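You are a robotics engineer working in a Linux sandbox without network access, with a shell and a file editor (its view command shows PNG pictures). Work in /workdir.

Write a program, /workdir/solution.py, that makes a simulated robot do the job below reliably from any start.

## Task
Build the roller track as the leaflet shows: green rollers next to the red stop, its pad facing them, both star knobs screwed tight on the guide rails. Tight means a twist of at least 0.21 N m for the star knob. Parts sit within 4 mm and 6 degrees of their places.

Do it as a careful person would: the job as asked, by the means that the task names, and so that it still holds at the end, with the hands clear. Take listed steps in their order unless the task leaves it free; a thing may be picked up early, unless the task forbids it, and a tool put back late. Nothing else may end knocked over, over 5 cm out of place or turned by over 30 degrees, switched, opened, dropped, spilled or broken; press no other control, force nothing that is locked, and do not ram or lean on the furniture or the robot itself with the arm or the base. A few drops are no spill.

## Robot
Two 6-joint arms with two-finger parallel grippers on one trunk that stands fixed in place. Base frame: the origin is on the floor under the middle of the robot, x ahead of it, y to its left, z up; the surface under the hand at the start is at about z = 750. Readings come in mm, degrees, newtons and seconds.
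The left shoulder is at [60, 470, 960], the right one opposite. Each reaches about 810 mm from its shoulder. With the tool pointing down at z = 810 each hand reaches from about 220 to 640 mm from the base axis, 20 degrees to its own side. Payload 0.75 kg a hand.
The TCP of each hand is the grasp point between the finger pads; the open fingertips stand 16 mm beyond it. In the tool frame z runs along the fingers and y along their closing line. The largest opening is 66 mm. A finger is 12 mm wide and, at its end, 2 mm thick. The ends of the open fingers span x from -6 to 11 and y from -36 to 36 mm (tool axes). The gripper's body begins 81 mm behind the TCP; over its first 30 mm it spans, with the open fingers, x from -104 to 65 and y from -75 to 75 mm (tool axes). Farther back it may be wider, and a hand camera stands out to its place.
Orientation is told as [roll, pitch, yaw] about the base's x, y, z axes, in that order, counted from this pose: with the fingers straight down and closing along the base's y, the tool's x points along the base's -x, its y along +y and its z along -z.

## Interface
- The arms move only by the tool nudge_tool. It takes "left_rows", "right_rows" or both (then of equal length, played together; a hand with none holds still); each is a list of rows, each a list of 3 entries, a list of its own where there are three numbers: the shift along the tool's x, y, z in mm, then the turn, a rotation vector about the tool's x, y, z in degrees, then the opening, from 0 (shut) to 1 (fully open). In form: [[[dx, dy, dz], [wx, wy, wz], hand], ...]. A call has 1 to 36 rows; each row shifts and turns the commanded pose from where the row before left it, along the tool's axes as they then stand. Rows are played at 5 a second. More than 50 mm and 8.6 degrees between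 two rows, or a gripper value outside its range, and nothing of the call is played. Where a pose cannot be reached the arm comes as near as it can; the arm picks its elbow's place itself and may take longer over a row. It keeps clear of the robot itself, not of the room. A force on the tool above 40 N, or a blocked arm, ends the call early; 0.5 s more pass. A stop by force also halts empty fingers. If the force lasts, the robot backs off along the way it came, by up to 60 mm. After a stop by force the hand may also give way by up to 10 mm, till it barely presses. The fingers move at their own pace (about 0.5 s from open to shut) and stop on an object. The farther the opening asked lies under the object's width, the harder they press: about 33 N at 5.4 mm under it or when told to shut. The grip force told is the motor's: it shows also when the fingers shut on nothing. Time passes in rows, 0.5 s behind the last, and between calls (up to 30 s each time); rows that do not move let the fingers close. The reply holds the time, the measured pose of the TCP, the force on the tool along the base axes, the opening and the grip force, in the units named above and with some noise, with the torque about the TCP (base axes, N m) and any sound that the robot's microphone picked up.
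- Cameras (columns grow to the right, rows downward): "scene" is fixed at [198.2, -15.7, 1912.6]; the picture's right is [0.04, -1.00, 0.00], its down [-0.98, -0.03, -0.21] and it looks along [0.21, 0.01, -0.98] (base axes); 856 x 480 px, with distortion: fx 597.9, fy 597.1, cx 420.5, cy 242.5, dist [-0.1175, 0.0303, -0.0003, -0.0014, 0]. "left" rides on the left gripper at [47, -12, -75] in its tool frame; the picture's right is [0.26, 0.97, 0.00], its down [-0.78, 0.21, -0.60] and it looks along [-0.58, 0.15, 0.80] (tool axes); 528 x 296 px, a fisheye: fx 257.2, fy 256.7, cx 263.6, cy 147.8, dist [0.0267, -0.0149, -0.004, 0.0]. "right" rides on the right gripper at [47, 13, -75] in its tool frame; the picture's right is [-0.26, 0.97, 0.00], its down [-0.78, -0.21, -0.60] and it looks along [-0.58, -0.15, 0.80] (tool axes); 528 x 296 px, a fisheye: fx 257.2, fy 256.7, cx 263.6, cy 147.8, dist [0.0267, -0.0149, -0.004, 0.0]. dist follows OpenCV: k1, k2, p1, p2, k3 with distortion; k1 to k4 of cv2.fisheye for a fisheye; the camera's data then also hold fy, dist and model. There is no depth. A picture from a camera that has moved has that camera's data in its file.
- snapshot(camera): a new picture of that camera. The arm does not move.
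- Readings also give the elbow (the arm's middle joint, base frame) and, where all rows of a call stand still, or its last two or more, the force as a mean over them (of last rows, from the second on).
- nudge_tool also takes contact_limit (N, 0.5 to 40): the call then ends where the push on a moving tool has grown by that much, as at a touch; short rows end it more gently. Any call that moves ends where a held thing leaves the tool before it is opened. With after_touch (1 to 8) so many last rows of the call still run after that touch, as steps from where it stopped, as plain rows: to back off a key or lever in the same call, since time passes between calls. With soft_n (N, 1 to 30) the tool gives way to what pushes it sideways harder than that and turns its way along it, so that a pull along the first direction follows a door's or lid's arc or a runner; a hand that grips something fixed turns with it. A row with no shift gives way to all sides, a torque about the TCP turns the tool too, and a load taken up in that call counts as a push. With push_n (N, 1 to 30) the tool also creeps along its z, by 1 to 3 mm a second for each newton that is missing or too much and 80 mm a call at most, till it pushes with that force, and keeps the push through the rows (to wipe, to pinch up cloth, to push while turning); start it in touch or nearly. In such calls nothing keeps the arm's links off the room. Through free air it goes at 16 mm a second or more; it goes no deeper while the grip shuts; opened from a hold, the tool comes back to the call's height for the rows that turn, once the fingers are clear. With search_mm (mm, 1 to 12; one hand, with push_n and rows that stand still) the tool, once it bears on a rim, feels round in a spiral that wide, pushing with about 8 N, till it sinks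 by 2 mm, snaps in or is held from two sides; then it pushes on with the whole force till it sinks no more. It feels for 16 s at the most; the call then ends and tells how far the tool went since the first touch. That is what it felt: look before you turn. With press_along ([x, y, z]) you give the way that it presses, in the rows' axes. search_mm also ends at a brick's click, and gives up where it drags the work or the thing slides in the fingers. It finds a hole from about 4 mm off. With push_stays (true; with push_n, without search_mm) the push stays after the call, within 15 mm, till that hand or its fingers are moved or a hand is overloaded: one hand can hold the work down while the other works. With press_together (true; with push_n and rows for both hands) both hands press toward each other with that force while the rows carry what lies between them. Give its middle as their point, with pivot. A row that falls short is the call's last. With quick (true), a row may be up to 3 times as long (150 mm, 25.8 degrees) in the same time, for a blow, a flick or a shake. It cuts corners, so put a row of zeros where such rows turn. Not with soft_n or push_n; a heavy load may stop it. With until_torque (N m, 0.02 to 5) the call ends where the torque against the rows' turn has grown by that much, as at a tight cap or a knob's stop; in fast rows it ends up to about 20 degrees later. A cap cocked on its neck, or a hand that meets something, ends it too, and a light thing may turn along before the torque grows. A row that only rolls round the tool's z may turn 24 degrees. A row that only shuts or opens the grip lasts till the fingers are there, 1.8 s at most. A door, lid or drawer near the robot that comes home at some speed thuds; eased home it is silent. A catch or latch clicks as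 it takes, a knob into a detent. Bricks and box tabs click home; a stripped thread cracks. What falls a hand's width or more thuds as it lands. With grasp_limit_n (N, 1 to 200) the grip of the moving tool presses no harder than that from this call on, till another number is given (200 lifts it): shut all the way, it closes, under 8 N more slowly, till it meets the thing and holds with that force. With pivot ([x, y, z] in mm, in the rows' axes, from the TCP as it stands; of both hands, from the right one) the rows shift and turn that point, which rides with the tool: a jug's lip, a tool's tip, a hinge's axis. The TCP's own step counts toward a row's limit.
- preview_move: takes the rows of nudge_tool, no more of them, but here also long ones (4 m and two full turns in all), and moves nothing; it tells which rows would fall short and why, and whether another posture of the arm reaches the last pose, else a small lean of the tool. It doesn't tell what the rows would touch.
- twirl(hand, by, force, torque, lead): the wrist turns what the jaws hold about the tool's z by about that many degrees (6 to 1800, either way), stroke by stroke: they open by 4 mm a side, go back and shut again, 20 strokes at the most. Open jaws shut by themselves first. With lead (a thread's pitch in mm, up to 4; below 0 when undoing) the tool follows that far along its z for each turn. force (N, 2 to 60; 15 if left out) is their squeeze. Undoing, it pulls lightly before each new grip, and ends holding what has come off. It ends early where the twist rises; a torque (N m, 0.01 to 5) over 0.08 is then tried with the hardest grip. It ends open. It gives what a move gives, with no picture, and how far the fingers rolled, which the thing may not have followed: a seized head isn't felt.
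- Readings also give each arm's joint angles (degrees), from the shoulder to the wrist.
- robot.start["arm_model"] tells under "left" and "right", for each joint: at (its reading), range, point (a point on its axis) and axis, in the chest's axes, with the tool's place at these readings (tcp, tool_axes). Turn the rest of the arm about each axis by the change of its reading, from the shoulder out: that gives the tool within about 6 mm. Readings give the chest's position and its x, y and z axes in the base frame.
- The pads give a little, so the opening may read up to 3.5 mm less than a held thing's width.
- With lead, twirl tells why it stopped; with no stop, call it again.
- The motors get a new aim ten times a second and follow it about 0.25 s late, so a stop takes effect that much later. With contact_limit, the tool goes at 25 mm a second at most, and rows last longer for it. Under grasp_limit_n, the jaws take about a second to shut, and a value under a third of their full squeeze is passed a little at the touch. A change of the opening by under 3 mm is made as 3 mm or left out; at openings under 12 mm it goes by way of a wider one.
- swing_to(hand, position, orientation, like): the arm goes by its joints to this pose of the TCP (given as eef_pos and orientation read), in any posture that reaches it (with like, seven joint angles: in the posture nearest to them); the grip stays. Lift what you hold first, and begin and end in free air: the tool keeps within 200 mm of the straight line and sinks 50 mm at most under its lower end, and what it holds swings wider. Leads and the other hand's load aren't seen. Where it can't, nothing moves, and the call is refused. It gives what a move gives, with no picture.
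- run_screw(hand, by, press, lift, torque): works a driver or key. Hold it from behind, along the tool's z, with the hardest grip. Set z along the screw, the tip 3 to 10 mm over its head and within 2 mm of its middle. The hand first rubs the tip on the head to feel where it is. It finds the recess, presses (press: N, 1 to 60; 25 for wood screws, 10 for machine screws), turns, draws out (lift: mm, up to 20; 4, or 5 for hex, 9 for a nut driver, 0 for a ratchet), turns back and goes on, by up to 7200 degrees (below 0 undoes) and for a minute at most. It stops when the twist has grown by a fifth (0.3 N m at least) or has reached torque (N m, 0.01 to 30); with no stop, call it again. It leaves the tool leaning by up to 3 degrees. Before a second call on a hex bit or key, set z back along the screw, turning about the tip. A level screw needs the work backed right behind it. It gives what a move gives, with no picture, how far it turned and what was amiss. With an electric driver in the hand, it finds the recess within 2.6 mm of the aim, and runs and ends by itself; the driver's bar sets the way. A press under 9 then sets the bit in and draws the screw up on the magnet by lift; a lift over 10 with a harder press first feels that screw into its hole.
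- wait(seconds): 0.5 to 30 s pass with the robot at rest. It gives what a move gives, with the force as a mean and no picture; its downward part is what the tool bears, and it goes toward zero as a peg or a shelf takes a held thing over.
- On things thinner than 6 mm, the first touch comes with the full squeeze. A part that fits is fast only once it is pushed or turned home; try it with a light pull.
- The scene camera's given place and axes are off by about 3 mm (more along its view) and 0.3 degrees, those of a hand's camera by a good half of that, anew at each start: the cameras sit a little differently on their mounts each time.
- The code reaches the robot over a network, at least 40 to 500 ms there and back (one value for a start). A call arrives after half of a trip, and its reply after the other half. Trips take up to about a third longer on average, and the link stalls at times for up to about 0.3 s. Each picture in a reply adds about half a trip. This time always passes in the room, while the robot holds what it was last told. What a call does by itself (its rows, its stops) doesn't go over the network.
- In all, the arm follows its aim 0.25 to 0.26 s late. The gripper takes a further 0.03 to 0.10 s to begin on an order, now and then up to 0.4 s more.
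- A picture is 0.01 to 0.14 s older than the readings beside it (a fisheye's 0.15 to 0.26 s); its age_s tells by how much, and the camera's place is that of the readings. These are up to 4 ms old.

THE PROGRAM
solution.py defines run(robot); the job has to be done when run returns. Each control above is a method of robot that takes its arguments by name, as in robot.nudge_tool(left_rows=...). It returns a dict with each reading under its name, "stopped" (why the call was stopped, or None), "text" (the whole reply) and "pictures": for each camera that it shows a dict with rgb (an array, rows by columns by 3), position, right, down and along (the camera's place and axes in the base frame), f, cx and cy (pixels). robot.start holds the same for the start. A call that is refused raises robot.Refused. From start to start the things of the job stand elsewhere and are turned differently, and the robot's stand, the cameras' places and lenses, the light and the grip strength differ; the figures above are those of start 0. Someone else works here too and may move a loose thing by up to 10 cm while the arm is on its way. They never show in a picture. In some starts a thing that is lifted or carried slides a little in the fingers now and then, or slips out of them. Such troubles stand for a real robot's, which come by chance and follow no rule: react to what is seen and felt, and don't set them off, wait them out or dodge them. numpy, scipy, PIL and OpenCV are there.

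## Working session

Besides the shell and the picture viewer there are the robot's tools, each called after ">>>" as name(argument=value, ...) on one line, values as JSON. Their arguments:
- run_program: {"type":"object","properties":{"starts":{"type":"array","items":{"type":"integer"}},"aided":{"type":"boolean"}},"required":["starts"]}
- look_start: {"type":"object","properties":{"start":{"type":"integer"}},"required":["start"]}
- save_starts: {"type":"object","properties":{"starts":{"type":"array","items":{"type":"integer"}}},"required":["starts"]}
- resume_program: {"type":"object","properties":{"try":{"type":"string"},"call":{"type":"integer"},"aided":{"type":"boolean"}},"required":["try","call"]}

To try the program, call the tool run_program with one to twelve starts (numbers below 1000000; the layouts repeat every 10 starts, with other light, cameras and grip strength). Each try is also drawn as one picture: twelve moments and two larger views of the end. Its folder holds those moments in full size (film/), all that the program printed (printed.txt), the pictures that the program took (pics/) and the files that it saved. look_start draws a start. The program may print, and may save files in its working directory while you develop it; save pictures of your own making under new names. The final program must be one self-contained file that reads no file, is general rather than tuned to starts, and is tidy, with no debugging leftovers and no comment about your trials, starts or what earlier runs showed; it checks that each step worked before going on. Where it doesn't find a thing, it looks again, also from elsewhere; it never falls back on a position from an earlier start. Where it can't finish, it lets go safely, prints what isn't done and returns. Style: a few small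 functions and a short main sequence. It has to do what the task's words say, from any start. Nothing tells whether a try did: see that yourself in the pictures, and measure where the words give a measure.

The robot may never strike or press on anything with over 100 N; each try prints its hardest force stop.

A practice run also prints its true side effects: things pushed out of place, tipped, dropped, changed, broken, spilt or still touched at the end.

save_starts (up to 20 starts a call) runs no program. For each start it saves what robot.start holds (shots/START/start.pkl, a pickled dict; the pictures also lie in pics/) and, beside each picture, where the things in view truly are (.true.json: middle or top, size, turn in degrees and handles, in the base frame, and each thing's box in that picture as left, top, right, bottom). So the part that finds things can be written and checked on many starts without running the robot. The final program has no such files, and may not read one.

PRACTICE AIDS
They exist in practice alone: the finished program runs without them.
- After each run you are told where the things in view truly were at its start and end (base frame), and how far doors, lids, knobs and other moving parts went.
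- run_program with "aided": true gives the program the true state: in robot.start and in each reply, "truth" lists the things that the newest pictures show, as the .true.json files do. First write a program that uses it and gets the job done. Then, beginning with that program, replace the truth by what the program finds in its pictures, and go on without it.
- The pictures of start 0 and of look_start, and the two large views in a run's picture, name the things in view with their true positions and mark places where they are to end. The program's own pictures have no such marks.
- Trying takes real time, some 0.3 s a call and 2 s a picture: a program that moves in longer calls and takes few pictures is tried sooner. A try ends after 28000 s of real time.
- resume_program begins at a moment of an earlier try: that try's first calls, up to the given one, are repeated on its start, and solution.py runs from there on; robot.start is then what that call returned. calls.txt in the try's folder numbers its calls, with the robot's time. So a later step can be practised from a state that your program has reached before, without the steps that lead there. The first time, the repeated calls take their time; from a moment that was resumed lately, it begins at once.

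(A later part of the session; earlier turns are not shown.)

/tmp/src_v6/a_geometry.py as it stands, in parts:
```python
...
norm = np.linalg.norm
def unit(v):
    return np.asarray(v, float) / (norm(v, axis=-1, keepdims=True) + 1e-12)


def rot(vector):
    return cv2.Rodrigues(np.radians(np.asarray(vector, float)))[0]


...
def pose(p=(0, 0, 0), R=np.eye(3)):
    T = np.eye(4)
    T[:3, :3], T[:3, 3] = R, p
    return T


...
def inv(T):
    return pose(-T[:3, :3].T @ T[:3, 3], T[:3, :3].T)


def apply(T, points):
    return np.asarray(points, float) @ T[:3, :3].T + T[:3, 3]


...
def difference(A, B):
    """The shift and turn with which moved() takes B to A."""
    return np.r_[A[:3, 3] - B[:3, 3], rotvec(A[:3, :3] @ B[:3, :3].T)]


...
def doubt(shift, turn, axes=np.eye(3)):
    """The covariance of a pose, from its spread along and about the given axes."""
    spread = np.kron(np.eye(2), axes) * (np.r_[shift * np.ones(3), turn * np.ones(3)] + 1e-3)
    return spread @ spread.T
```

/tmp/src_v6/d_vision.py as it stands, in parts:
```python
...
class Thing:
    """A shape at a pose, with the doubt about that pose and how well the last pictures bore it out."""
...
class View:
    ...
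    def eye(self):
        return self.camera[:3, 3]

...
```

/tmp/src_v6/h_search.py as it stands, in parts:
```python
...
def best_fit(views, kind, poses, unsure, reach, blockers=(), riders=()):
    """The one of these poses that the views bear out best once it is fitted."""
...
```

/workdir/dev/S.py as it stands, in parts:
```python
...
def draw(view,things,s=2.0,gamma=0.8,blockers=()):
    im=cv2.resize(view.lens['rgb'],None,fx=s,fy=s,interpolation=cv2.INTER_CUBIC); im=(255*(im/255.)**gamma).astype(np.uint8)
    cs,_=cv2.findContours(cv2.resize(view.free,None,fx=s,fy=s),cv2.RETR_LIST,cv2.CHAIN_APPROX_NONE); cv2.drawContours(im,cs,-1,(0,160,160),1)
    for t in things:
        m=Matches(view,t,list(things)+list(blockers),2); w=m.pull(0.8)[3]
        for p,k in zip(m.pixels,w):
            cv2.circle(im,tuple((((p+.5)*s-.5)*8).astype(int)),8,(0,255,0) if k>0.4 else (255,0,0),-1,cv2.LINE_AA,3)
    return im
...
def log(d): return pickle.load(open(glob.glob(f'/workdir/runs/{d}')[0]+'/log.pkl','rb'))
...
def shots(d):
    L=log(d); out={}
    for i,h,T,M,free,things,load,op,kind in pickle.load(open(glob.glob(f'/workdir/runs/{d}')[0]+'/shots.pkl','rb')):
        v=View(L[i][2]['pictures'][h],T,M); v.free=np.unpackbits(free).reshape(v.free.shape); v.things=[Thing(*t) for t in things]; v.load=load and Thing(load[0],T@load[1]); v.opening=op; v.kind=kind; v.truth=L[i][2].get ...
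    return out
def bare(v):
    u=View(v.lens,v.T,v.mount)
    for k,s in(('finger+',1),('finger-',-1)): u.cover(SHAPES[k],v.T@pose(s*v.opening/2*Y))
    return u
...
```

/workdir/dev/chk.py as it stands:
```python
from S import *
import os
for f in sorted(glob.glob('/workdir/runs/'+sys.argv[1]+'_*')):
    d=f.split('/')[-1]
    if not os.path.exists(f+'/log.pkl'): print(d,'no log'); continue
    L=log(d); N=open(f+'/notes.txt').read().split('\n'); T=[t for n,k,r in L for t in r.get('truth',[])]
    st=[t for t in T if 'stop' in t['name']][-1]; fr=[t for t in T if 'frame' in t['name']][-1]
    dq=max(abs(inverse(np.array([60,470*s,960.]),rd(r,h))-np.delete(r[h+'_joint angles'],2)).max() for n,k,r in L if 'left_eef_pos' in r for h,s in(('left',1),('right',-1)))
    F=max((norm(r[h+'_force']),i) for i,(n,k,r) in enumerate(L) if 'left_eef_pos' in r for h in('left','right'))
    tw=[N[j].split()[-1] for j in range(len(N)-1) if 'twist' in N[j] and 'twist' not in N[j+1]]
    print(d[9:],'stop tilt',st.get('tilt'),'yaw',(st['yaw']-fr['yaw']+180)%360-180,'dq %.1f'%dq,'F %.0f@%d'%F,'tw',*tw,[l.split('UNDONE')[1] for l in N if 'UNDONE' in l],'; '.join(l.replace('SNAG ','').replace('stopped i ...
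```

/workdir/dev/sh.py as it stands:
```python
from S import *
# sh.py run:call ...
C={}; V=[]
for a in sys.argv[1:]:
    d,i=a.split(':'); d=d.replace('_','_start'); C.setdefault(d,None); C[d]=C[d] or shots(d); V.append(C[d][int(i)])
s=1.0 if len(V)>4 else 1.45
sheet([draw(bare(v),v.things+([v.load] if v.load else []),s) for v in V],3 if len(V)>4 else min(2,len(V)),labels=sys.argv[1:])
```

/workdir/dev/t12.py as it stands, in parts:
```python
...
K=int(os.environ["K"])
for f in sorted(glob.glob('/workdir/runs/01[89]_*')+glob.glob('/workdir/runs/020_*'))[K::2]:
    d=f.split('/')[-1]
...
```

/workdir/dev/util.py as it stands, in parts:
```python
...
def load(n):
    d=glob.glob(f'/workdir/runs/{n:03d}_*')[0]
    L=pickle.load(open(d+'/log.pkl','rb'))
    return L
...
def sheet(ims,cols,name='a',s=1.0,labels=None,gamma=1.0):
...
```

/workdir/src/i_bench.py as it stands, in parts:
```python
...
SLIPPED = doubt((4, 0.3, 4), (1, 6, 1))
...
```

>>> run_program(starts=[110,111,112,113,114,115,116,117,118,119,121,123], aided=true)

```text
start 110: the program ran to its end; ended at 1266 s after 602 calls; force stops 0; side effects: none; picture: runs/021_start110/film.png
truly, at the start (base frame, mm): blue track frame middle [425.0, -20.0, 803.0], turned -90.0 degrees; steel roller middle [365.0, 244.0, 777.0], turned -90.0 degrees; steel roller middle [365.0, 374.0, 777.0], turned -90.0 degrees; steel roller middle [525.0, 245.0, 777.0], turned -90.0 degrees; steel roller middle [499.0, 428.0, 777.0], turned 12.0 degrees; green brake roller middle [365.0, 309.0, 777.0], turned -90.0 degrees; green brake roller middle [525.0, 310.0, 777.0], turned -90.0 degrees; red end stop middle [538.0, -445.0, 792.0], turned -60.0 degrees; yellow guide rail middle [445.0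, -256.0, 772.0], turned -180.0 degrees; yellow guide rail middle [445.0, -322.0, 772.0], turned -180.0 degrees; star knob middle [325.0, -410.0, 775.0], turned 90.0 degrees; star knob middle [331.0, -489.0, 766.0], turned -6.0 degrees; roller track board middle [445.0, -20.0, 762.0], turned -90.0 degrees
truly, at the end (base frame, mm): blue track frame middle [409.0, -24.0, 803.0], turned -90.0 degrees; steel roller middle [411.0, -30.0, 805.0], turned -90.0 degrees; steel roller middle [409.0, 74.0, 805.0], turned 90.0 degrees; steel roller middle [409.0, 25.0, 798.0], turned -104.0 degrees; steel roller middle [410.0, 126.0, 805.0], turned 90.0 degrees; green brake roller middle [408.0, -134.0, 805.0], turned 90.0 degrees; green brake roller middle [409.0, -82.0, 805.0], turned -90.0 degrees; red end stop middle [408.0, -176.0, 822.0], turned -90.0 degrees; yellow guide rail middle [328.0, -24.0, 822.0], turned -90.0 degrees; yellow guide rail middle [490.0, -25.0, 822.0], turned -90.0 degrees; star knob middle [329.0, 6.0, 845.0], turned 24.0 degrees; star knob middle [489.0, 6.0, 845.0], turned -160.0 degrees
truly, parts that move: middle left locker door turns from 0 (shut) to 100 (open) degrees: 0 at the start, 0 to 0 on the way, 0 at the end

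start 111: the program ran to its end; ended at 1264 s after 573 calls; force stops 0; side effects: none; picture: runs/021_start111/film.png
truly, at the start (base frame, mm): blue track frame middle [521.0, 4.0, 803.0], turned 81.0 degrees; steel roller middle [465.0, 244.0, 777.0], turned -90.0 degrees; steel roller middle [471.0, 571.0, 765.0], turned -114.0 degrees; steel roller middle [625.0, 245.0, 777.0], turned -90.0 degrees; steel roller middle [549.0, 491.0, 765.0], turned -53.0 degrees; green brake roller middle [465.0, 309.0, 777.0], turned -90.0 degrees; green brake roller middle [625.0, 310.0, 777.0], turned -90.0 degrees; red end stop middle [628.0, -478.0, 780.0], turned -95.0 degrees; yellow guide rail middle [545.0, -256.0, 772.0], turned -180.0 degrees; yellow guide rail middle [545.0, -322.0, 772.0], turned -180.0 degrees; star knob middle [460.0, -373.0, 775.0], turned 1.0 degrees; star knob middle [485.0, -446.0, 775.0], turned 0.0 degrees; roller track board middle [545.0, -20.0, 762.0], turned -90.0 degrees
truly, at the end (base frame, mm): blue track frame middle [506.0, 2.0, 803.0], turned 80.0 degrees; steel roller middle [480.0, -146.0, 805.0], turned 80.0 degrees; steel roller middle [509.0, 8.0, 805.0], turned 80.0 degrees; steel roller middle [492.0, -94.0, 805.0], turned 81.0 degrees; steel roller middle [500.0, -43.0, 805.0], turned 80.0 degrees; green brake roller middle [515.0, 60.0, 805.0], turned -100.0 degrees; green brake roller middle [523.0, 111.0, 805.0], turned -100.0 degrees; red end stop middle [532.0, 152.0, 822.0], turned 81.0 degrees; yellow guide rail middle [428.0, 16.0, 822.0], turned 80.0 degrees; yellow guide rail middle [585.0, -12.0, 822.0], turned 81.0 degrees; star knob middle [580.0, -40.0, 845.0], turned 145.0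 degrees; star knob middle [423.0, -14.0, 845.0], turned -35.0 degrees

start 112: the program ran to its end; ended at 1308 s after 660 calls; force stops 0; side effects: none; picture: runs/021_start112/film.png
truly, at the start (base frame, mm): blue track frame middle [442.0, 42.0, 803.0], turned -55.0 degrees; steel roller middle [365.0, 294.0, 777.0], turned -90.0 degrees; steel roller middle [368.0, 483.0, 776.0], turned 150.0 degrees; steel roller middle [525.0, 294.0, 777.0], turned -90.0 degrees; steel roller middle [525.0, 424.0, 777.0], turned -90.0 degrees; green brake roller middle [365.0, 359.0, 777.0], turned -90.0 degrees; green brake roller middle [525.0, 359.0, 777.0], turned -90.0 degrees; red end stop middle [526.0, -477.0, 766.0], turned 90.0 degrees; yellow guide rail middle [445.0, -206.0, 772.0], turned -180.0 degrees; yellow guide rail middle [445.0, -272.0, 772.0], turned -180.0 degrees; star knob middle [321.0, -472.0, 763.0], turned 51.0 degrees; star knob middle [374.0, -325.0, 775.0], turned 147.0 degrees; roller track board middle [445.0, 30.0, 762.0], turned -90.0 degrees
truly, at the end (base frame, mm): blue track frame middle [442.0, 43.0, 803.0], turned -55.0 degrees; steel roller middle [446.0, 38.0, 805.0], turned -55.0 degrees; steel roller middle [357.0, 166.0, 805.0], turned 125.0 degrees; steel roller middle [416.0, 80.0, 805.0], turned 125.0 degrees; steel roller middle [386.0, 123.0, 805.0], turned -55.0 degrees; green brake roller middle [476.0, -4.0, 805.0], turned -55.0 degrees; green brake roller middle [505.0, -47.0, 805.0], turned 125.0 degrees; red end stop middle [527.0, -83.0, 822.0], turned -55.0 degrees; yellow guide rail middle [377.0, -3.0, 822.0], turned -55.0 degrees; yellow guide rail middle [508.0, 88.0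, 822.0], turned -55.0 degrees; star knob middle [359.0, 21.0, 845.0], turned -6.0 degrees; star knob middle [490.0, 113.0, 845.0], turned 11.0 degrees
truly, parts that move: bottom left locker door turns from 0 (shut) to 100 (open) degrees: 0 at the start, 0 to 0 on the way, 0 at the end; middle left locker door turns from 0 (shut) to 100 (open) degrees: 0 at the start, 0 to 0 on the way, 0 at the end

start 113: the program ran to its end; ended at 1057 s after 554 calls; force stops 0; side effects: none; picture: runs/021_start113/film.png
truly, at the start (base frame, mm): blue track frame middle [561.0, 34.0, 803.0], turned 79.0 degrees; steel roller middle [465.0, 294.0, 777.0], turned -90.0 degrees; steel roller middle [504.0, 478.0, 777.0], turned -89.0 degrees; steel roller middle [625.0, 295.0, 777.0], turned -90.0 degrees; steel roller middle [693.0, 469.0, 777.0], turned 3.0 degrees; green brake roller middle [465.0, 359.0, 777.0], turned -90.0 degrees; green brake roller middle [625.0, 360.0, 777.0], turned -90.0 degrees; red end stop middle [700.0, -321.0, 792.0], turned -89.0 degrees; yellow guide rail middle [545.0, -206.0, 772.0], turned -180.0 degrees; yellow guide rail middle [545.0, -272.0, 772.0], turned -180.0 degrees; star knob middle [432.0, -392.0, 775.0], turned 126.0 degrees; star knob middle [493.0, -330.0, 775.0], turned 3.0 degrees; roller track board middle [545.0, 30.0, 762.0], turned -90.0 degrees
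truly, at the end (base frame, mm): blue track frame middle [546.0, 34.0, 803.0], turned 79.0 degrees; steel roller middle [517.0, -113.0, 805.0], turned -102.0 degrees; steel roller middle [538.0, -12.0, 805.0], turned -102.0 degrees; steel roller middle [526.0, -62.0, 805.0], turned 78.0 degrees; steel roller middle [549.0, 39.0, 805.0], turned -101.0 degrees; green brake roller middle [557.0, 90.0, 805.0], turned -101.0 degrees; green brake roller middle [568.0, 142.0, 805.0], turned -102.0 degrees; red end stop middle [577.0, 183.0, 822.0], turned 79.0 degrees; yellow guide rail middle [468.0, 51.0, 822.0], turned 78.0 degrees; yellow guide rail middle [625.0, 18.0, 822.0], turned 78.0 degrees; star knob middle [462.0, 20.0, 845.0], turned 22.0 degrees; star knob middle [619.0, -11.0, 845.0], turned -94.0 degrees

start 114: the program ran to its end; ended at 1250 s after 637 calls; force stops 0; side effects: none; picture: runs/021_start114/film.png
truly, at the start (base frame, mm): blue track frame middle [474.0, -40.0, 803.0], turned -89.0 degrees; steel roller middle [365.0, 244.0, 777.0], turned -90.0 degrees; steel roller middle [466.0, 522.0, 765.0], turned 59.0 degrees; steel roller middle [525.0, 244.0, 777.0], turned -90.0 degrees; steel roller middle [569.0, 561.0, 765.0], turned -73.0 degrees; green brake roller middle [365.0, 309.0, 777.0], turned -90.0 degrees; green brake roller middle [525.0, 309.0, 777.0], turned -90.0 degrees; red end stop middle [562.0, -516.0, 760.0], turned 98.0 degrees; yellow guide rail middle [445.0, -256.0, 772.0], turned -180.0 degrees; yellow guide rail middle [445.0, -322.0, 772.0], turned -180.0 degrees; star knob middle [275.0, -362.0, 775.0], turned 2.0 degrees; star knob middle [366.0, -432.0, 775.0], turned -128.0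 degrees; roller track board middle [445.0, -20.0, 762.0], turned -90.0 degrees
truly, at the end (base frame, mm): blue track frame middle [456.0, -45.0, 803.0], turned -90.0 degrees; steel roller middle [457.0, -50.0, 805.0], turned 90.0 degrees; steel roller middle [457.0, 53.0, 805.0], turned -90.0 degrees; steel roller middle [456.0, 1.0, 805.0], turned -90.0 degrees; steel roller middle [455.0, 105.0, 805.0], turned -90.0 degrees; green brake roller middle [455.0, -154.0, 805.0], turned 90.0 degrees; green brake roller middle [456.0, -103.0, 805.0], turned 90.0 degrees; red end stop middle [456.0, -196.0, 822.0], turned -90.0 degrees; yellow guide rail middle [536.0, -44.0, 822.0], turned -90.0 degrees; yellow guide rail middle [376.0, -45.0, 822.0], turned -90.0 degrees; star knob middle [536.0, -15.0, 845.0], turned 95.0 degrees; star knob middle [376.0, -14.0, 845.0], turned -147.0 degrees
truly, parts that move: middle left locker door turns from 0 (shut) to 100 (open) degrees: 0 at the start, 0 to 0 on the way, 0 at the end; bottom left locker door turns from 0 (shut) to 100 (open) degrees: 0 at the start, 0 to 0 on the way, 0 at the end

start 115: the program ran to its end; ended at 916 s after 465 calls; force stops 0; side effects: none; picture: runs/021_start115/film.png
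truly, at the start (base frame, mm): blue track frame middle [425.0, -20.0, 803.0], turned -90.0 degrees; steel roller middle [291.0, 149.0, 777.0], turned -1.0 degrees; steel roller middle [365.0, 374.0, 777.0], turned -90.0 degrees; steel roller middle [525.0, 245.0, 777.0], turned -90.0 degrees; steel roller middle [525.0, 375.0, 777.0], turned -90.0 degrees; green brake roller middle [365.0, 309.0, 777.0], turned -90.0 degrees; green brake roller middle [525.0, 310.0, 777.0], turned -90.0 degrees; red end stop middle [606.0, -396.0, 792.0], turned 67.0 degrees; yellow guide rail middle [445.0, -256.0, 772.0], turned -180.0 degrees; yellow guide rail middle [445.0, -322.0, 772.0], turned -180.0 degrees; star knob middle [318.0, -444.0, 775.0], turned 165.0 degrees; star knob middle [393.0, -383.0, 775.0], turned 24.0 degrees; roller track board middle [445.0, -20.0, 762.0], turned -90.0 degrees
truly, at the end (base frame, mm): blue track frame middle [406.0, -22.0, 803.0], turned -91.0 degrees; steel roller middle [407.0, -28.0, 805.0], turned 89.0 degrees; steel roller middle [408.0, 76.0, 805.0], turned 89.0 degrees; steel roller middle [408.0, 24.0, 805.0], turned -91.0 degrees; steel roller middle [410.0, 128.0, 805.0], turned -91.0 degrees; green brake roller middle [406.0, -132.0, 805.0], turned 89.0 degrees; green brake roller middle [407.0, -80.0, 805.0], turned -91.0 degrees; red end stop middle [404.0, -174.0, 822.0], turned -91.0 degrees; yellow guide rail middle [327.0, -21.0, 822.0], turned -91.0 degrees; yellow guide rail middle [486.0, -23.0, 822.0], turned -91.0 degrees; star knob middle [327.0, 9.0, 845.0], turned 149.0 degrees; star knob middle [487.0, 7.0, 845.0], turned -87.0 degrees

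start 116: the program ran to its end; ended at 1102 s after 496 calls; force stops 0; side effects: none; picture: runs/021_start116/film.png
truly, at the start (base frame, mm): blue track frame middle [425.0, 30.0, 803.0], turned -90.0 degrees; steel roller middle [365.0, 294.0, 777.0], turned -90.0 degrees; steel roller middle [373.0, 563.0, 765.0], turned 97.0 degrees; steel roller middle [525.0, 294.0, 777.0], turned -90.0 degrees; steel roller middle [525.0, 424.0, 777.0], turned -90.0 degrees; green brake roller middle [365.0, 359.0, 777.0], turned -90.0 degrees; green brake roller middle [525.0, 359.0, 777.0], turned -90.0 degrees; red end stop middle [596.0, -413.0, 792.0], turned -172.0 degrees; yellow guide rail middle [445.0, -206.0, 772.0], turned -180.0 degrees; yellow guide rail middle [445.0, -272.0, 772.0], turned -180.0 degrees; star knob middle [305.0, -401.0, 775.0], turned -161.0 degrees; star knob middle [399.0, -321.0, 775.0], turned -83.0 degrees; roller track board middle [445.0, 30.0, 762.0], turned -90.0 degrees
truly, at the end (base frame, mm): blue track frame middle [406.0, 27.0, 803.0], turned -90.0 degrees; steel roller middle [407.0, 22.0, 805.0], turned 90.0 degrees; steel roller middle [409.0, 177.0, 805.0], turned 89.0 degrees; steel roller middle [407.0, 73.0, 805.0], turned -90.0 degrees; steel roller middle [409.0, 125.0, 805.0], turned -91.0 degrees; green brake roller middle [406.0, -82.0, 805.0], turned 90.0 degrees; green brake roller middle [405.0, -31.0, 805.0], turned -91.0 degrees; red end stop middle [406.0, -125.0, 822.0], turned -90.0 degrees; yellow guide rail middle [327.0, 28.0, 822.0], turned -91.0 degrees; yellow guide rail middle [487.0, 27.0, 822.0], turned -90.0 degrees; star knob middle [327.0, 58.0, 845.0],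 turned 141.0 degrees; star knob middle [487.0, 57.0, 845.0], turned 154.0 degrees

start 117: the program ran to its end; ended at 993 s after 487 calls; force stops 0; side effects: none; picture: runs/021_start117/film.png
truly, at the start (base frame, mm): blue track frame middle [425.0, -20.0, 803.0], turned -90.0 degrees; steel roller middle [365.0, 244.0, 777.0], turned -90.0 degrees; steel roller middle [365.0, 374.0, 777.0], turned -90.0 degrees; steel roller middle [596.0, 159.0, 777.0], turned 173.0 degrees; steel roller middle [525.0, 374.0, 777.0], turned -90.0 degrees; green brake roller middle [365.0, 309.0, 777.0], turned -90.0 degrees; green brake roller middle [525.0, 310.0, 777.0], turned -90.0 degrees; red end stop middle [515.0, -401.0, 792.0], turned -90.0 degrees; yellow guide rail middle [445.0, -256.0, 772.0], turned -180.0 degrees; yellow guide rail middle [445.0, -322.0, 772.0], turned -180.0 degrees; star knob middle [268.0, -465.0, 775.0], turned 146.0 degrees; star knob middle [335.0, -392.0, 775.0], turned 92.0 degrees; roller track board middle [445.0, -20.0, 762.0], turned -90.0 degrees
truly, at the end (base frame, mm): blue track frame middle [409.0, -25.0, 803.0], turned -91.0 degrees; steel roller middle [410.0, 21.0, 805.0], turned 90.0 degrees; steel roller middle [411.0, 73.0, 805.0], turned 89.0 degrees; steel roller middle [410.0, -31.0, 805.0], turned -91.0 degrees; steel roller middle [410.0, 125.0, 805.0], turned -91.0 degrees; green brake roller middle [407.0, -135.0, 805.0], turned 89.0 degrees; green brake roller middle [407.0, -84.0, 805.0], turned -91.0 degrees; red end stop middle [405.0, -177.0, 822.0], turned -91.0 degrees; yellow guide rail middle [329.0, -24.0, 822.0], turned -91.0 degrees; yellow guide rail middle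 [489.0, -26.0, 822.0], turned -91.0 degrees; star knob middle [329.0, 5.0, 845.0], turned 14.0 degrees; star knob middle [489.0, 4.0, 845.0], turned -24.0 degrees

start 118: the program ran to its end; ended at 1285 s after 616 calls; force stops 0; side effects: none; picture: runs/021_start118/film.png
truly, at the start (base frame, mm): blue track frame middle [487.0, 64.0, 803.0], turned 87.0 degrees; steel roller middle [365.0, 294.0, 777.0], turned -90.0 degrees; steel roller middle [405.0, 587.0, 765.0], turned -125.0 degrees; steel roller middle [525.0, 295.0, 777.0], turned -90.0 degrees; steel roller middle [575.0, 585.0, 765.0], turned -125.0 degrees; green brake roller middle [365.0, 359.0, 777.0], turned -90.0 degrees; green brake roller middle [525.0, 360.0, 777.0], turned -90.0 degrees; red end stop middle [461.0, -436.0, 780.0], turned -81.0 degrees; yellow guide rail middle [445.0, -206.0, 772.0], turned -180.0 degrees; yellow guide rail middle [445.0, -272.0, 772.0], turned -180.0 degrees; star knob middle [357.0, -491.0, 763.0], turned 107.0 degrees; star knob middle [379.0, -344.0, 775.0], turned -126.0 degrees; roller track board middle [445.0, 30.0, 762.0], turned -90.0 degrees
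truly, at the end (base frame, mm): blue track frame middle [471.0, 63.0, 803.0], turned 87.0 degrees; steel roller middle [464.0, -87.0, 805.0], turned 87.0 degrees; steel roller middle [468.0, 17.0, 805.0], turned -93.0 degrees; steel roller middle [466.0, -36.0, 805.0], turned -93.0 degrees; steel roller middle [471.0, 68.0, 805.0], turned -93.0 degrees; green brake roller middle [473.0, 121.0, 805.0], turned 87.0 degrees; green brake roller middle [477.0, 173.0, 805.0], turned -93.0 degrees; red end stop middle [478.0, 214.0, 822.0], turned 87.0 degrees; yellow guide rail middle [390.0, 66.0, 822.0], turned 87.0 degrees; yellow guide rail middle [551.0, 58.0, 822.0], turned 87.0 degrees; star knob middle [389.0, 37.0, 845.0], turned 150.0 degrees; star knob middle [549.0, 28.0, 845.0], turned 32.0 degrees
truly, parts that move: bottom left locker door turns from 0 (shut) to 100 (open) degrees: 0 at the start, 0 to 0 on the way, 0 at the end; middle left locker door turns from 0 (shut) to 100 (open) degrees: 0 at the start, 0 to 0 on the way, 0 at the end

start 119: the program ran to its end; ended at 1101 s after 570 calls; force stops 0; side effects: none; picture: runs/021_start119/film.png
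truly, at the start (base frame, mm): blue track frame middle [404.0, -24.0, 803.0], turned 80.0 degrees; steel roller middle [365.0, 244.0, 777.0], turned -90.0 degrees; steel roller middle [326.0, 512.0, 765.0], turned -91.0 degrees; steel roller middle [525.0, 244.0, 777.0], turned -90.0 degrees; steel roller middle [596.0, 441.0, 775.0], turned 9.0 degrees; green brake roller middle [365.0, 309.0, 777.0], turned -90.0 degrees; green brake roller middle [520.0, 344.0, 777.0], turned 3.0 degrees; red end stop middle [527.0, -457.0, 792.0], turned -56.0 degrees; yellow guide rail middle [445.0, -256.0, 772.0], turned -180.0 degrees; yellow guide rail middle [445.0, -322.0, 772.0], turned -180.0 degrees; star knob middle [288.0, -467.0, 775.0], turned 64.0 degrees; star knob middle [409.0, -479.0, 763.0], turned -53.0 degrees; roller track board middle [445.0, -20.0, 762.0], turned -90.0 degrees
truly, at the end (base frame, mm): blue track frame middle [380.0, -26.0, 803.0], turned 79.0 degrees; steel roller middle [352.0, -173.0, 805.0], turned 79.0 degrees; steel roller middle [382.0, -20.0, 805.0], turned 79.0 degrees; steel roller middle [362.0, -123.0, 805.0], turned -101.0 degrees; steel roller middle [372.0, -72.0, 805.0], turned 79.0 degrees; green brake roller middle [391.0, 31.0, 805.0], turned 79.0 degrees; green brake roller middle [399.0, 82.0, 805.0], turned 79.0 degrees; red end stop middle [410.0, 122.0, 822.0], turned 79.0 degrees; yellow guide rail middle [458.0, -41.0, 822.0], turned 79.0 degrees; yellow guide rail middle [302.0, -10.0, 822.0], turned 79.0 degrees; star knob middle [452.0, -71.0, 845.0], turned -152.0 degrees; star knob middle [295.0, -40.0, 845.0], turned -97.0 degrees
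truly, parts that move: middle left locker door turns from 0 (shut) to 100 (open) degrees: 0 at the start, 0 to 0 on the way, 0 at the end

start 121: the program ran to its end; ended at 1063 s after 518 calls; force stops 0; side effects: none; picture: runs/021_start121/film.png
truly, at the start (base frame, mm): blue track frame middle [521.0, 4.0, 803.0], turned 81.0 degrees; steel roller middle [465.0, 244.0, 777.0], turned -90.0 degrees; steel roller middle [471.0, 571.0, 765.0], turned -114.0 degrees; steel roller middle [625.0, 244.0, 777.0], turned -90.0 degrees; steel roller middle [549.0, 491.0, 765.0], turned -53.0 degrees; green brake roller middle [465.0, 309.0, 777.0], turned -90.0 degrees; green brake roller middle [625.0, 309.0, 777.0], turned -90.0 degrees; red end stop middle [627.0, -478.0, 780.0], turned -95.0 degrees; yellow guide rail middle [545.0, -256.0, 772.0], turned -180.0 degrees; yellow guide rail middle [545.0, -322.0, 772.0], turned -180.0 degrees; star knob middle [460.0, -373.0, 775.0], turned 1.0 degrees; star knob middle [485.0, -446.0, 775.0], turned 0.0 degrees; roller track board middle [545.0, -20.0, 762.0], turned -90.0 degrees
truly, at the end (base frame, mm): blue track frame middle [504.0, 4.0, 803.0], turned 81.0 degrees; steel roller middle [481.0, -144.0, 805.0], turned 81.0 degrees; steel roller middle [505.0, 10.0, 805.0], turned 81.0 degrees; steel roller middle [490.0, -93.0, 805.0], turned 81.0 degrees; steel roller middle [498.0, -42.0, 805.0], turned 81.0 degrees; green brake roller middle [515.0, 60.0, 805.0], turned -99.0 degrees; green brake roller middle [523.0, 112.0, 805.0], turned -99.0 degrees; red end stop middle [530.0, 154.0, 822.0], turned 81.0 degrees; yellow guide rail middle [425.0, 17.0, 822.0],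 turned 81.0 degrees; yellow guide rail middle [584.0, -9.0, 822.0], turned 81.0 degrees; star knob middle [579.0, -38.0, 845.0], turned 145.0 degrees; star knob middle [420.0, -13.0, 845.0], turned -50.0 degrees

start 123: the program ran to its end; ended at 1207 s after 542 calls; force stops 0; side effects: none; picture: runs/021_start123/film.png
truly, at the start (base frame, mm): blue track frame middle [561.0, 34.0, 803.0], turned 79.0 degrees; steel roller middle [465.0, 294.0, 777.0], turned -90.0 degrees; steel roller middle [504.0, 477.0, 777.0], turned -89.0 degrees; steel roller middle [625.0, 294.0, 777.0], turned -90.0 degrees; steel roller middle [694.0, 469.0, 777.0], turned 3.0 degrees; green brake roller middle [465.0, 359.0, 777.0], turned -90.0 degrees; green brake roller middle [625.0, 359.0, 777.0], turned -90.0 degrees; red end stop middle [700.0, -321.0, 792.0], turned -89.0 degrees; yellow guide rail middle [545.0, -206.0, 772.0], turned -180.0 degrees; yellow guide rail middle [545.0, -272.0, 772.0], turned -180.0 degrees; star knob middle [432.0, -392.0, 775.0], turned 126.0 degrees; star knob middle [493.0, -330.0, 775.0], turned 3.0 degrees; roller track board middle [545.0, 30.0, 762.0], turned -90.0 degrees
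truly, at the end (base frame, mm): blue track frame middle [546.0, 36.0, 803.0], turned 79.0 degrees; steel roller middle [516.0, -112.0, 805.0], turned -101.0 degrees; steel roller middle [538.0, -10.0, 805.0], turned -101.0 degrees; steel roller middle [529.0, -61.0, 805.0], turned 79.0 degrees; steel roller middle [547.0, 42.0, 805.0], turned -101.0 degrees; green brake roller middle [558.0, 92.0, 805.0], turned -101.0 degrees; green brake roller middle [567.0, 144.0, 805.0], turned -101.0 degrees; red end stop middle [575.0, 184.0, 822.0], turned 79.0 degrees; yellow guide rail middle [467.0, 51.0, 822.0], turned 79.0 degrees; yellow guide rail middle [625.0, 20.0, 822.0], turned 79.0 degrees; star knob middle [461.0, 21.0, 845.0], turned 9.0 degrees; star knob middle [619.0, -9.0, 845.0], turned -112.0 degrees
```

```bash
cd /workdir/dev; sed -i "s/'dq %.1f'%dq,//" chk.py; python3 chk.py 021 | cut -c1-260; sed -i "s#sorted(glob.glob('/workdir/runs/01\[89\]_\*')+glob.glob('/workdir/runs/020_\*'))#sorted(glob.glob('/workdir/runs/'+os.environ['R']+'_*'))#" t12.py; R=021 ./two t12.py | sed 's/ste /s/g; s/gre /g/g'; ./py <<'E'
L=log('021_start110'); prev=None
for i,(n,k,r) in enumerate(L):
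    fr=[t for t in r.get('truth',[]) if 'frame' in t['name']]
    if not fr: continue
    f=fr[0]
    for s in r['truth']:
        if 'steel' in s['name']:
            rel=rot(-f['yaw']*Z)@np.subtract(s['centre'],f['centre'])
            if abs(rel[0]+46)<22 and abs(rel[1])<40 and (prev is None or norm(rel-prev)>2.1): print(i,rel.round(),(s['yaw']-f['yaw']+90)%180-90,s.get('tilt')); prev=rel
E
```

```text
110 stop tilt 0 yaw 0.0 F 26@588 tw 0.39 0.43 [' []'] 82 is not plainly in its place; 221 knob; 239 knob; 269 knob
111 stop tilt 0 yaw 1.0 F 32@560 tw 0.41 0.42 [' []'] 135 r 5 (left hand): the held thing left the tool; t
112 stop tilt 0 yaw 0.0 F 27@474 tw 0.41 0.37 [' []'] 94 r 5 (left hand): the held thing left the tool; th; 259 r 4 (right hand): the held thing left the tool; ; 283 r 4 (right hand): the held thing left the tool; ; 361 r 4 (right hand): the held thing left th
113 stop tilt 0 yaw 0.0 F 31@541 tw 0.37 0.52 [' []'] 
114 stop tilt 0 yaw 0.0 F 28@624 tw 0.41 0.40 [' []'] 273 the end stop is the other way up
115 stop tilt 0 yaw 0.0 F 31@297 tw 0.42 0.41 [' []'] 
116 stop tilt 0 yaw 0.0 F 28@483 tw 0.42 0.42 [' []'] 70 r 3 (left hand): the held thing left the tool; th
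117 stop tilt 0 yaw 0.0 F 25@474 tw 0.40 0.47 [' []'] 
118 stop tilt 0 yaw 0.0 F 29@603 tw 0.37 0.39 [' []'] 460 knob; 496 knob
119 stop tilt 0 yaw 0.0 F 28@308 tw 0.36 0.40 [' []'] 137 is not plainly in its place
121 stop tilt 0 yaw 0.0 F 31@505 tw 0.49 0.48 [' []'] 48 steel
123 stop tilt 0 yaw 0.0 F 32@528 tw 0.39 0.41 [' []'] 
021 110 s3>2/0.61; s-5>-4/0.38; s2>-1/0.47; s-1>-1/0.45; g2>-0/0.80; g2>-0/0.81; sto -3>-0/0.88
021 111 s-0>2/0.52; s-1>-0/0.58; s-2>-1/0.60; s-3>-1/0.60; g-2>0/0.81; g-2>0/0.84; sto 3>-0/0.91
021 112 s-2>2/0.55; s-1>0/0.50; s-3>1/0.49; s5>1/0.50; g5>-0/0.78; g2>1/0.79; sto -5>-3/0.87
021 113 s-0>-1/0.63; s-2>2/0.61; s-2>-1/0.61; s-1>-1/0.56; g-3>1/0.82; g-2>-0/0.78; sto 2>0/0.94
021 115 s4>1/0.63; s2>1/0.50; s-2>0/0.56; s1>1/0.63; g2>1/0.81; g2>1/0.77; sto -3>-0/0.94
021 114 s-0>1/0.58; s2>-0/0.53; s1>2 FAIL(9); s2>1/0.55; s5>3/0.63; g0>0/0.79; g1>1/0.80; sto -6>-1/0.88
021 117 s-0>1/0.68; s3>0/0.52; s0>1/0.56; s2>0/0.59; g3>-0/0.82; g2>-1/0.82; sto -4>-1/0.94
021 116 s3>-0/0.62; s0>0/0.60; s-1>1/0.54; s2>2/0.62; g2>1/0.79; g2>-1/0.77; sto -4>1/0.96
021 119 s-1>-1/0.62; s-3>0/0.58; s-1>-1/0.51; s-0>-1/0.41; g-2>0/0.78; g-2>1/0.81; sto 5>-1/0.79
021 118 s-1>-2/0.64; s-1>1/0.62; s-1>2/0.52; s-2>1/0.55; g-1>1/0.75; g-4>-1/0.81; sto 5>1/0.76
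021 123 s-2>-1/0.53; s-5>-1/0.63; s-2>-1/0.58; s-2>0/0.61; g-2>0/0.81; g-3>-0/0.80; sto 3>-0/0.97
021 121 s-0>-0/0.63; s-2>-0/0.57; s-1>-1/0.60; s-1>1/0.62; g-3>0/0.77; g-3>-2/0.76; sto 3>-2/0.90
71 [-49.  -1.  91.] 2.0 18
72 [-45.  -4.  43.] 2.0 19
74 [-44.  -4.  30.] 2.0 21
75 [-44.  -5.  27.] 2.0 21
77 [-40.  -4.   1.] -1.0 25
359 [-39.  -2.   1.] -3.0 25
378 [-48.  -1.  -4.] -15.0 26
```

```bash
cd /workdir/dev; ./nt 021_start110 60 95; python3 sh.py 021_110:70 021_110:73 021_110:82 2>&1 | tail -1
```

```text
61 look steel [ 0.2 -0.4 -0.1 -0.1 -0.5 -0.3] 0.82 48 arm [0 0 -0.1]
66 at grasp [ 0.3 -0.3 -0.2 -0.1 -0.1 0 ]
67 closed 28.90 30
68 MARK 1
70 slip? [ 1.8 0 -0.6 0.1 -0.8 -0.5] 0.67 0.67
70 load [ 0.8 0.1 -0.6 0.2 0 -0.6] 0.67 184
70 look frame [-0.7 0.8 0 0 0 0 ] 0.84 398 arm [ 0.1 -0.1 0.2]
73 slip? [ 2.7 0.2 -5.3 0 5.4 0.4] 0.67 0.67
73 load [ 2.3 0.2 -5.3 -0.1 5.7 0.3] 0.67 184
73 look frame [ 0.4 0 0 0 0 -0.1] 0.78 252 arm [-0.3 0.1 -0.2]
76 hover [0 -0.5 -0.4 0 0.1 0 ]
77 down [-2.8 -4.5 3.3 -0.9 -0.2 0.6]
82 look steel [-5.8 -2.9 0.2 -0.1 -1.3 -8.2] 0.38 67 arm [0.2 0.1 0.3]
82 placed [0 0 0 0 0 0.]
82 SNAG the part is not plainly in its place
92 again board [ 0.7 -1 0 0 0 0 ] 0.95
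92 again frame [0 0.8 0 0 0 0 ] 0.76
92 confirm steel [ 1.6 0.4 0.4 0 0.3 -0.6] 0.65 158
92 confirm steel [-1 -2.3 -1.1 0.2 2.7 -6.7] 0.39 149
92 MARK 2
92 choose steel 7.90 1
92 leg left steel 30 [358 375 777.] [420 78 805.]
94 look steel [0 -0.2 -0.3 0.1 -0.7 -0.3] 0.87 67 arm [ 0 -0.1 0 ]
```

View /workdir/v/a.png

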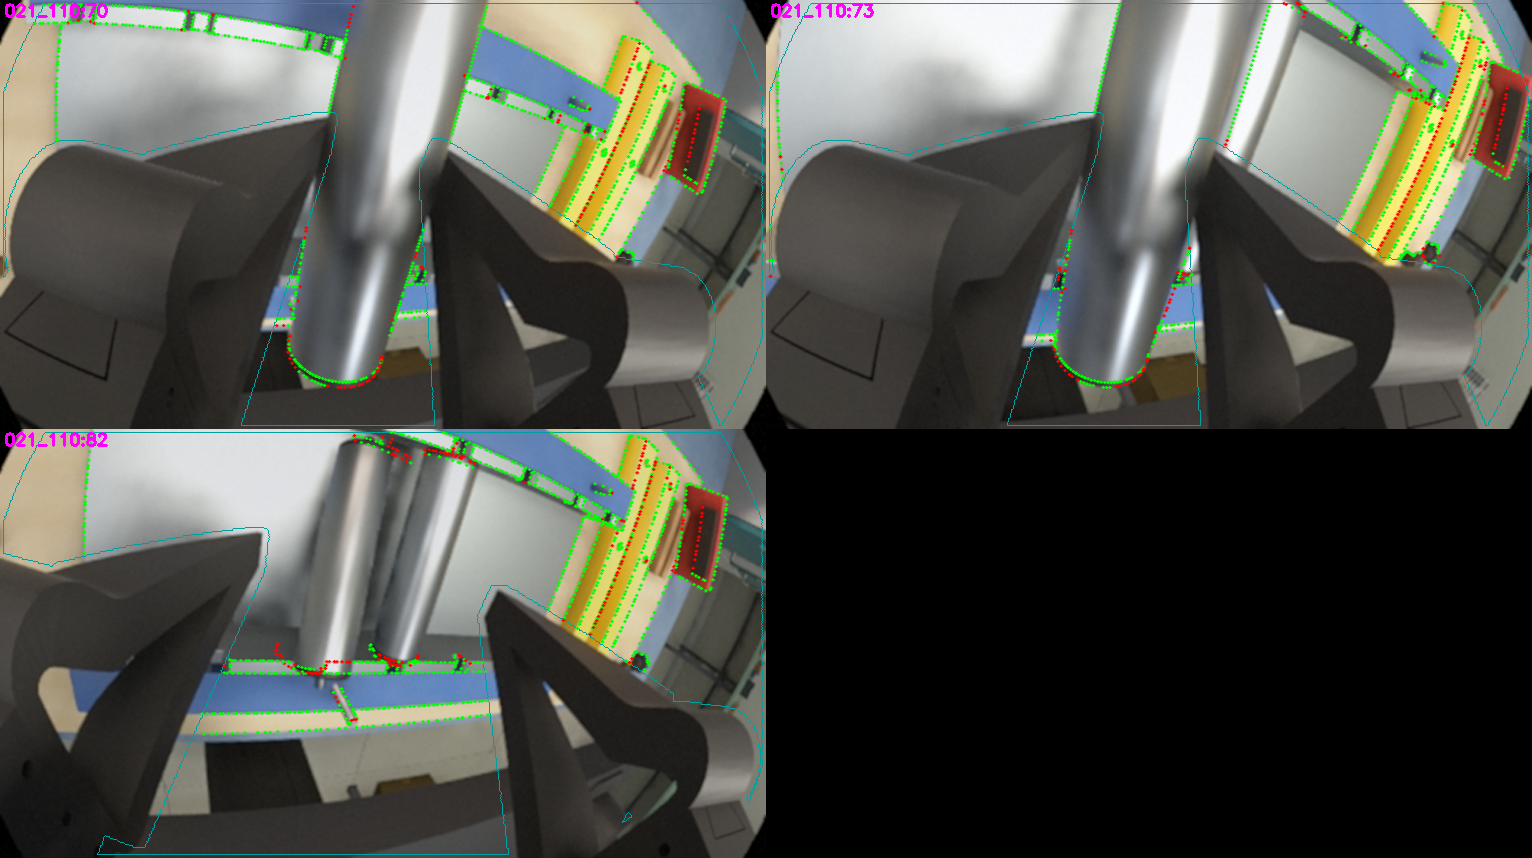

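```bash
cd /workdir/dev; ./py <<'E'
L=log('021_start110'); S=shots('021_start110')
for i in range(66,78):
    r=L[i][2]
    if 'left_eef_pos' not in r: continue
    T=rd(r,'left'); t=min((t for t in r['truth'] if 'steel' in t['name']),key=lambda t:norm(t['centre']-T[:3,3])); print(i,apply(inv(T),t['centre']).round(),t['tilt'],'tool x tilt %.0f'%np.degrees(np.arcsin(T[2,0])),r['left_opening'],end=' | ')
print()
for i in (70,73):
    v=S[i]; u=bare(v); u.T=np.eye(4); u.doubt=doubt(0,0); P=inv(v.T)@v.load.T; print(i,P[:3,3],P[:3,0])
    for a in range(-24,25,6):
        print(a,' '.join('%.2f/%3.0f(%3.0f,%3.0f)'%(p.support,p.evidence,difference(p.T,P)[4],difference(p.T,P)[2]) for z in(-6,0,6) for p in[best_fit([u],'steel',[pose(z*Z,rot(a*Y))@P],SLIPPED,16)]))
E
```

```text
66 [-2.  9.  5.] 3 tool x tilt 12 40.0 | 67 [-2. 10.  5.] 2 tool x tilt 12 28.9 | 68 [-1. 10.  4.] 2 tool x tilt 12 28.8 | 69 [-4.  5. 11.] 18 tool x tilt 2 28.8 | 71 [-4.  6. 11.] 18 tool x tilt 3 28.8 | 72 [-7.  7. 10.] 19 tool x tilt 4 28.8 | 74 [-5.  4. 12.] 21 tool x tilt -3 28.8 | 75 [-6.  5. 13.] 21 tool x tilt -2 28.8 | 76 [-6.  4. 12.] 21 tool x tilt -2 28.8 | 77 [-7.  7.  9.] 25 tool x tilt 4 28.9 | 
70 [0.97 0.07 5.79] [ 0.97 -0.01  0.26]
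-24 0.27/ 22( -0, -1) 0.51/ 32(-15, 10) 0.51/ 33(-15, 10)
-18 0.67/ 54( -0,  0) 0.67/ 54( -0,  0) 0.52/ 33(-15, 10)
-12 0.67/ 55( -0, -0) 0.67/ 55( -0,  0) 0.52/ 33(-14, 10)
-6 0.67/ 54(  0, -0) 0.67/ 54( -0,  0) 0.68/ 55( -0,  0)
0 0.68/ 55(  0, -0) 0.68/ 55(  0, -0) 0.67/ 55( -0,  0)
6 0.67/ 53(  0, -0) 0.67/ 53(  0, -0) 0.21/ 30(  1,  2)
12 0.67/ 52(  0, -0) 0.67/ 52(  0, -0) 0.19/  8(  6,  4)
18 0.66/ 51(  1, -0) 0.20/ 28(  1,  2) 0.17/ -3( 15,  8)
24 0.15/ -6( 14, -9) 0.16/ -1( 11,  5) 0.19/ -0( 17, 10)
73 [3.31 0.31 0.52] [ 0.99 -0.01  0.16]
-24 0.36/ 24( -1, -3) 0.35/ 22( -2, -3) 0.55/ 40(-20, 15)
-18 0.36/ 23( -2, -3) 0.36/ 22( -1, -3) 0.67/ 54( -1, -0)
-12 0.34/ 21( -1, -3) 0.67/ 54( -0, -0) 0.67/ 54( -0, -0)
-6 0.35/ 21( -2, -3) 0.67/ 54( -0, -0) 0.67/ 54( -0, -0)
0 0.67/ 55( -0, -0) 0.67/ 54( -0, -0) 0.68/ 54( -0, -0)
6 0.59/ 44(  7, -7) 0.68/ 54(  0, -0) 0.22/ 24(  1,  1)
12 0.57/ 41(  8, -7) 0.24/ 16( 11, -6) 0.22/ 25(  1,  1)
18 0.52/ 30(  8, -7) 0.26/ 17( 12, -5) 0.19/  6( 12,  9)
24 0.26/ 15( 14, -5) 0.17/  3( 20, -2) 0.19/ -4( 27,  4)
```

```bash
cd /workdir/dev; ./py <<'E'
L=log('021_start110'); S=shots('021_start110'); ims=[]
for i in (70,73):
    v=S[i]; F=next(t for t in v.things if t.kind=='frame'); tf=[t for t in v.truth if 'frame' in t['name']][0]; tp=min((t for t in v.truth if 'steel' in t['name']),key=lambda t:norm(t['centre']-v.T[:3,3]))
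    c=F.T[:3,3]+41*Z+np.subtract(tp['centre'],tf['centre']); b=np.degrees(np.arcsin(v.load.T[2,0]))
    print(i,'believed tilt',b,'centre',v.load.T[:3,3],'true',c,tp['tilt'],'tool',np.degrees(np.arcsin(v.T[2,0])))
    P=pose(c,rot(unit(np.cross(v.load.T[:3,0],Z))*(np.sign(b)*tp['tilt']-b))@v.load.T[:3,:3])
    ims.append(draw(bare(v),[Thing('steel',P)],2.2,1.0)[:,380:880])
ims.append(cv2.resize(S[70].lens['rgb'],None,fx=2.2,fy=2.2,interpolation=cv2.INTER_CUBIC)[:,380:880])
sheet(ims,3)
E
```

```text
70 believed tilt -6.519741887541487 centre [462.53  24.03 897.62] true [462.52  24.04 897.13] 19 tool 7.830824398411916
73 believed tilt -0.006324214462257721 centre [417.77  25.99 851.57] true [415.9   24.01 846.13] 19 tool 8.844656672257942
```

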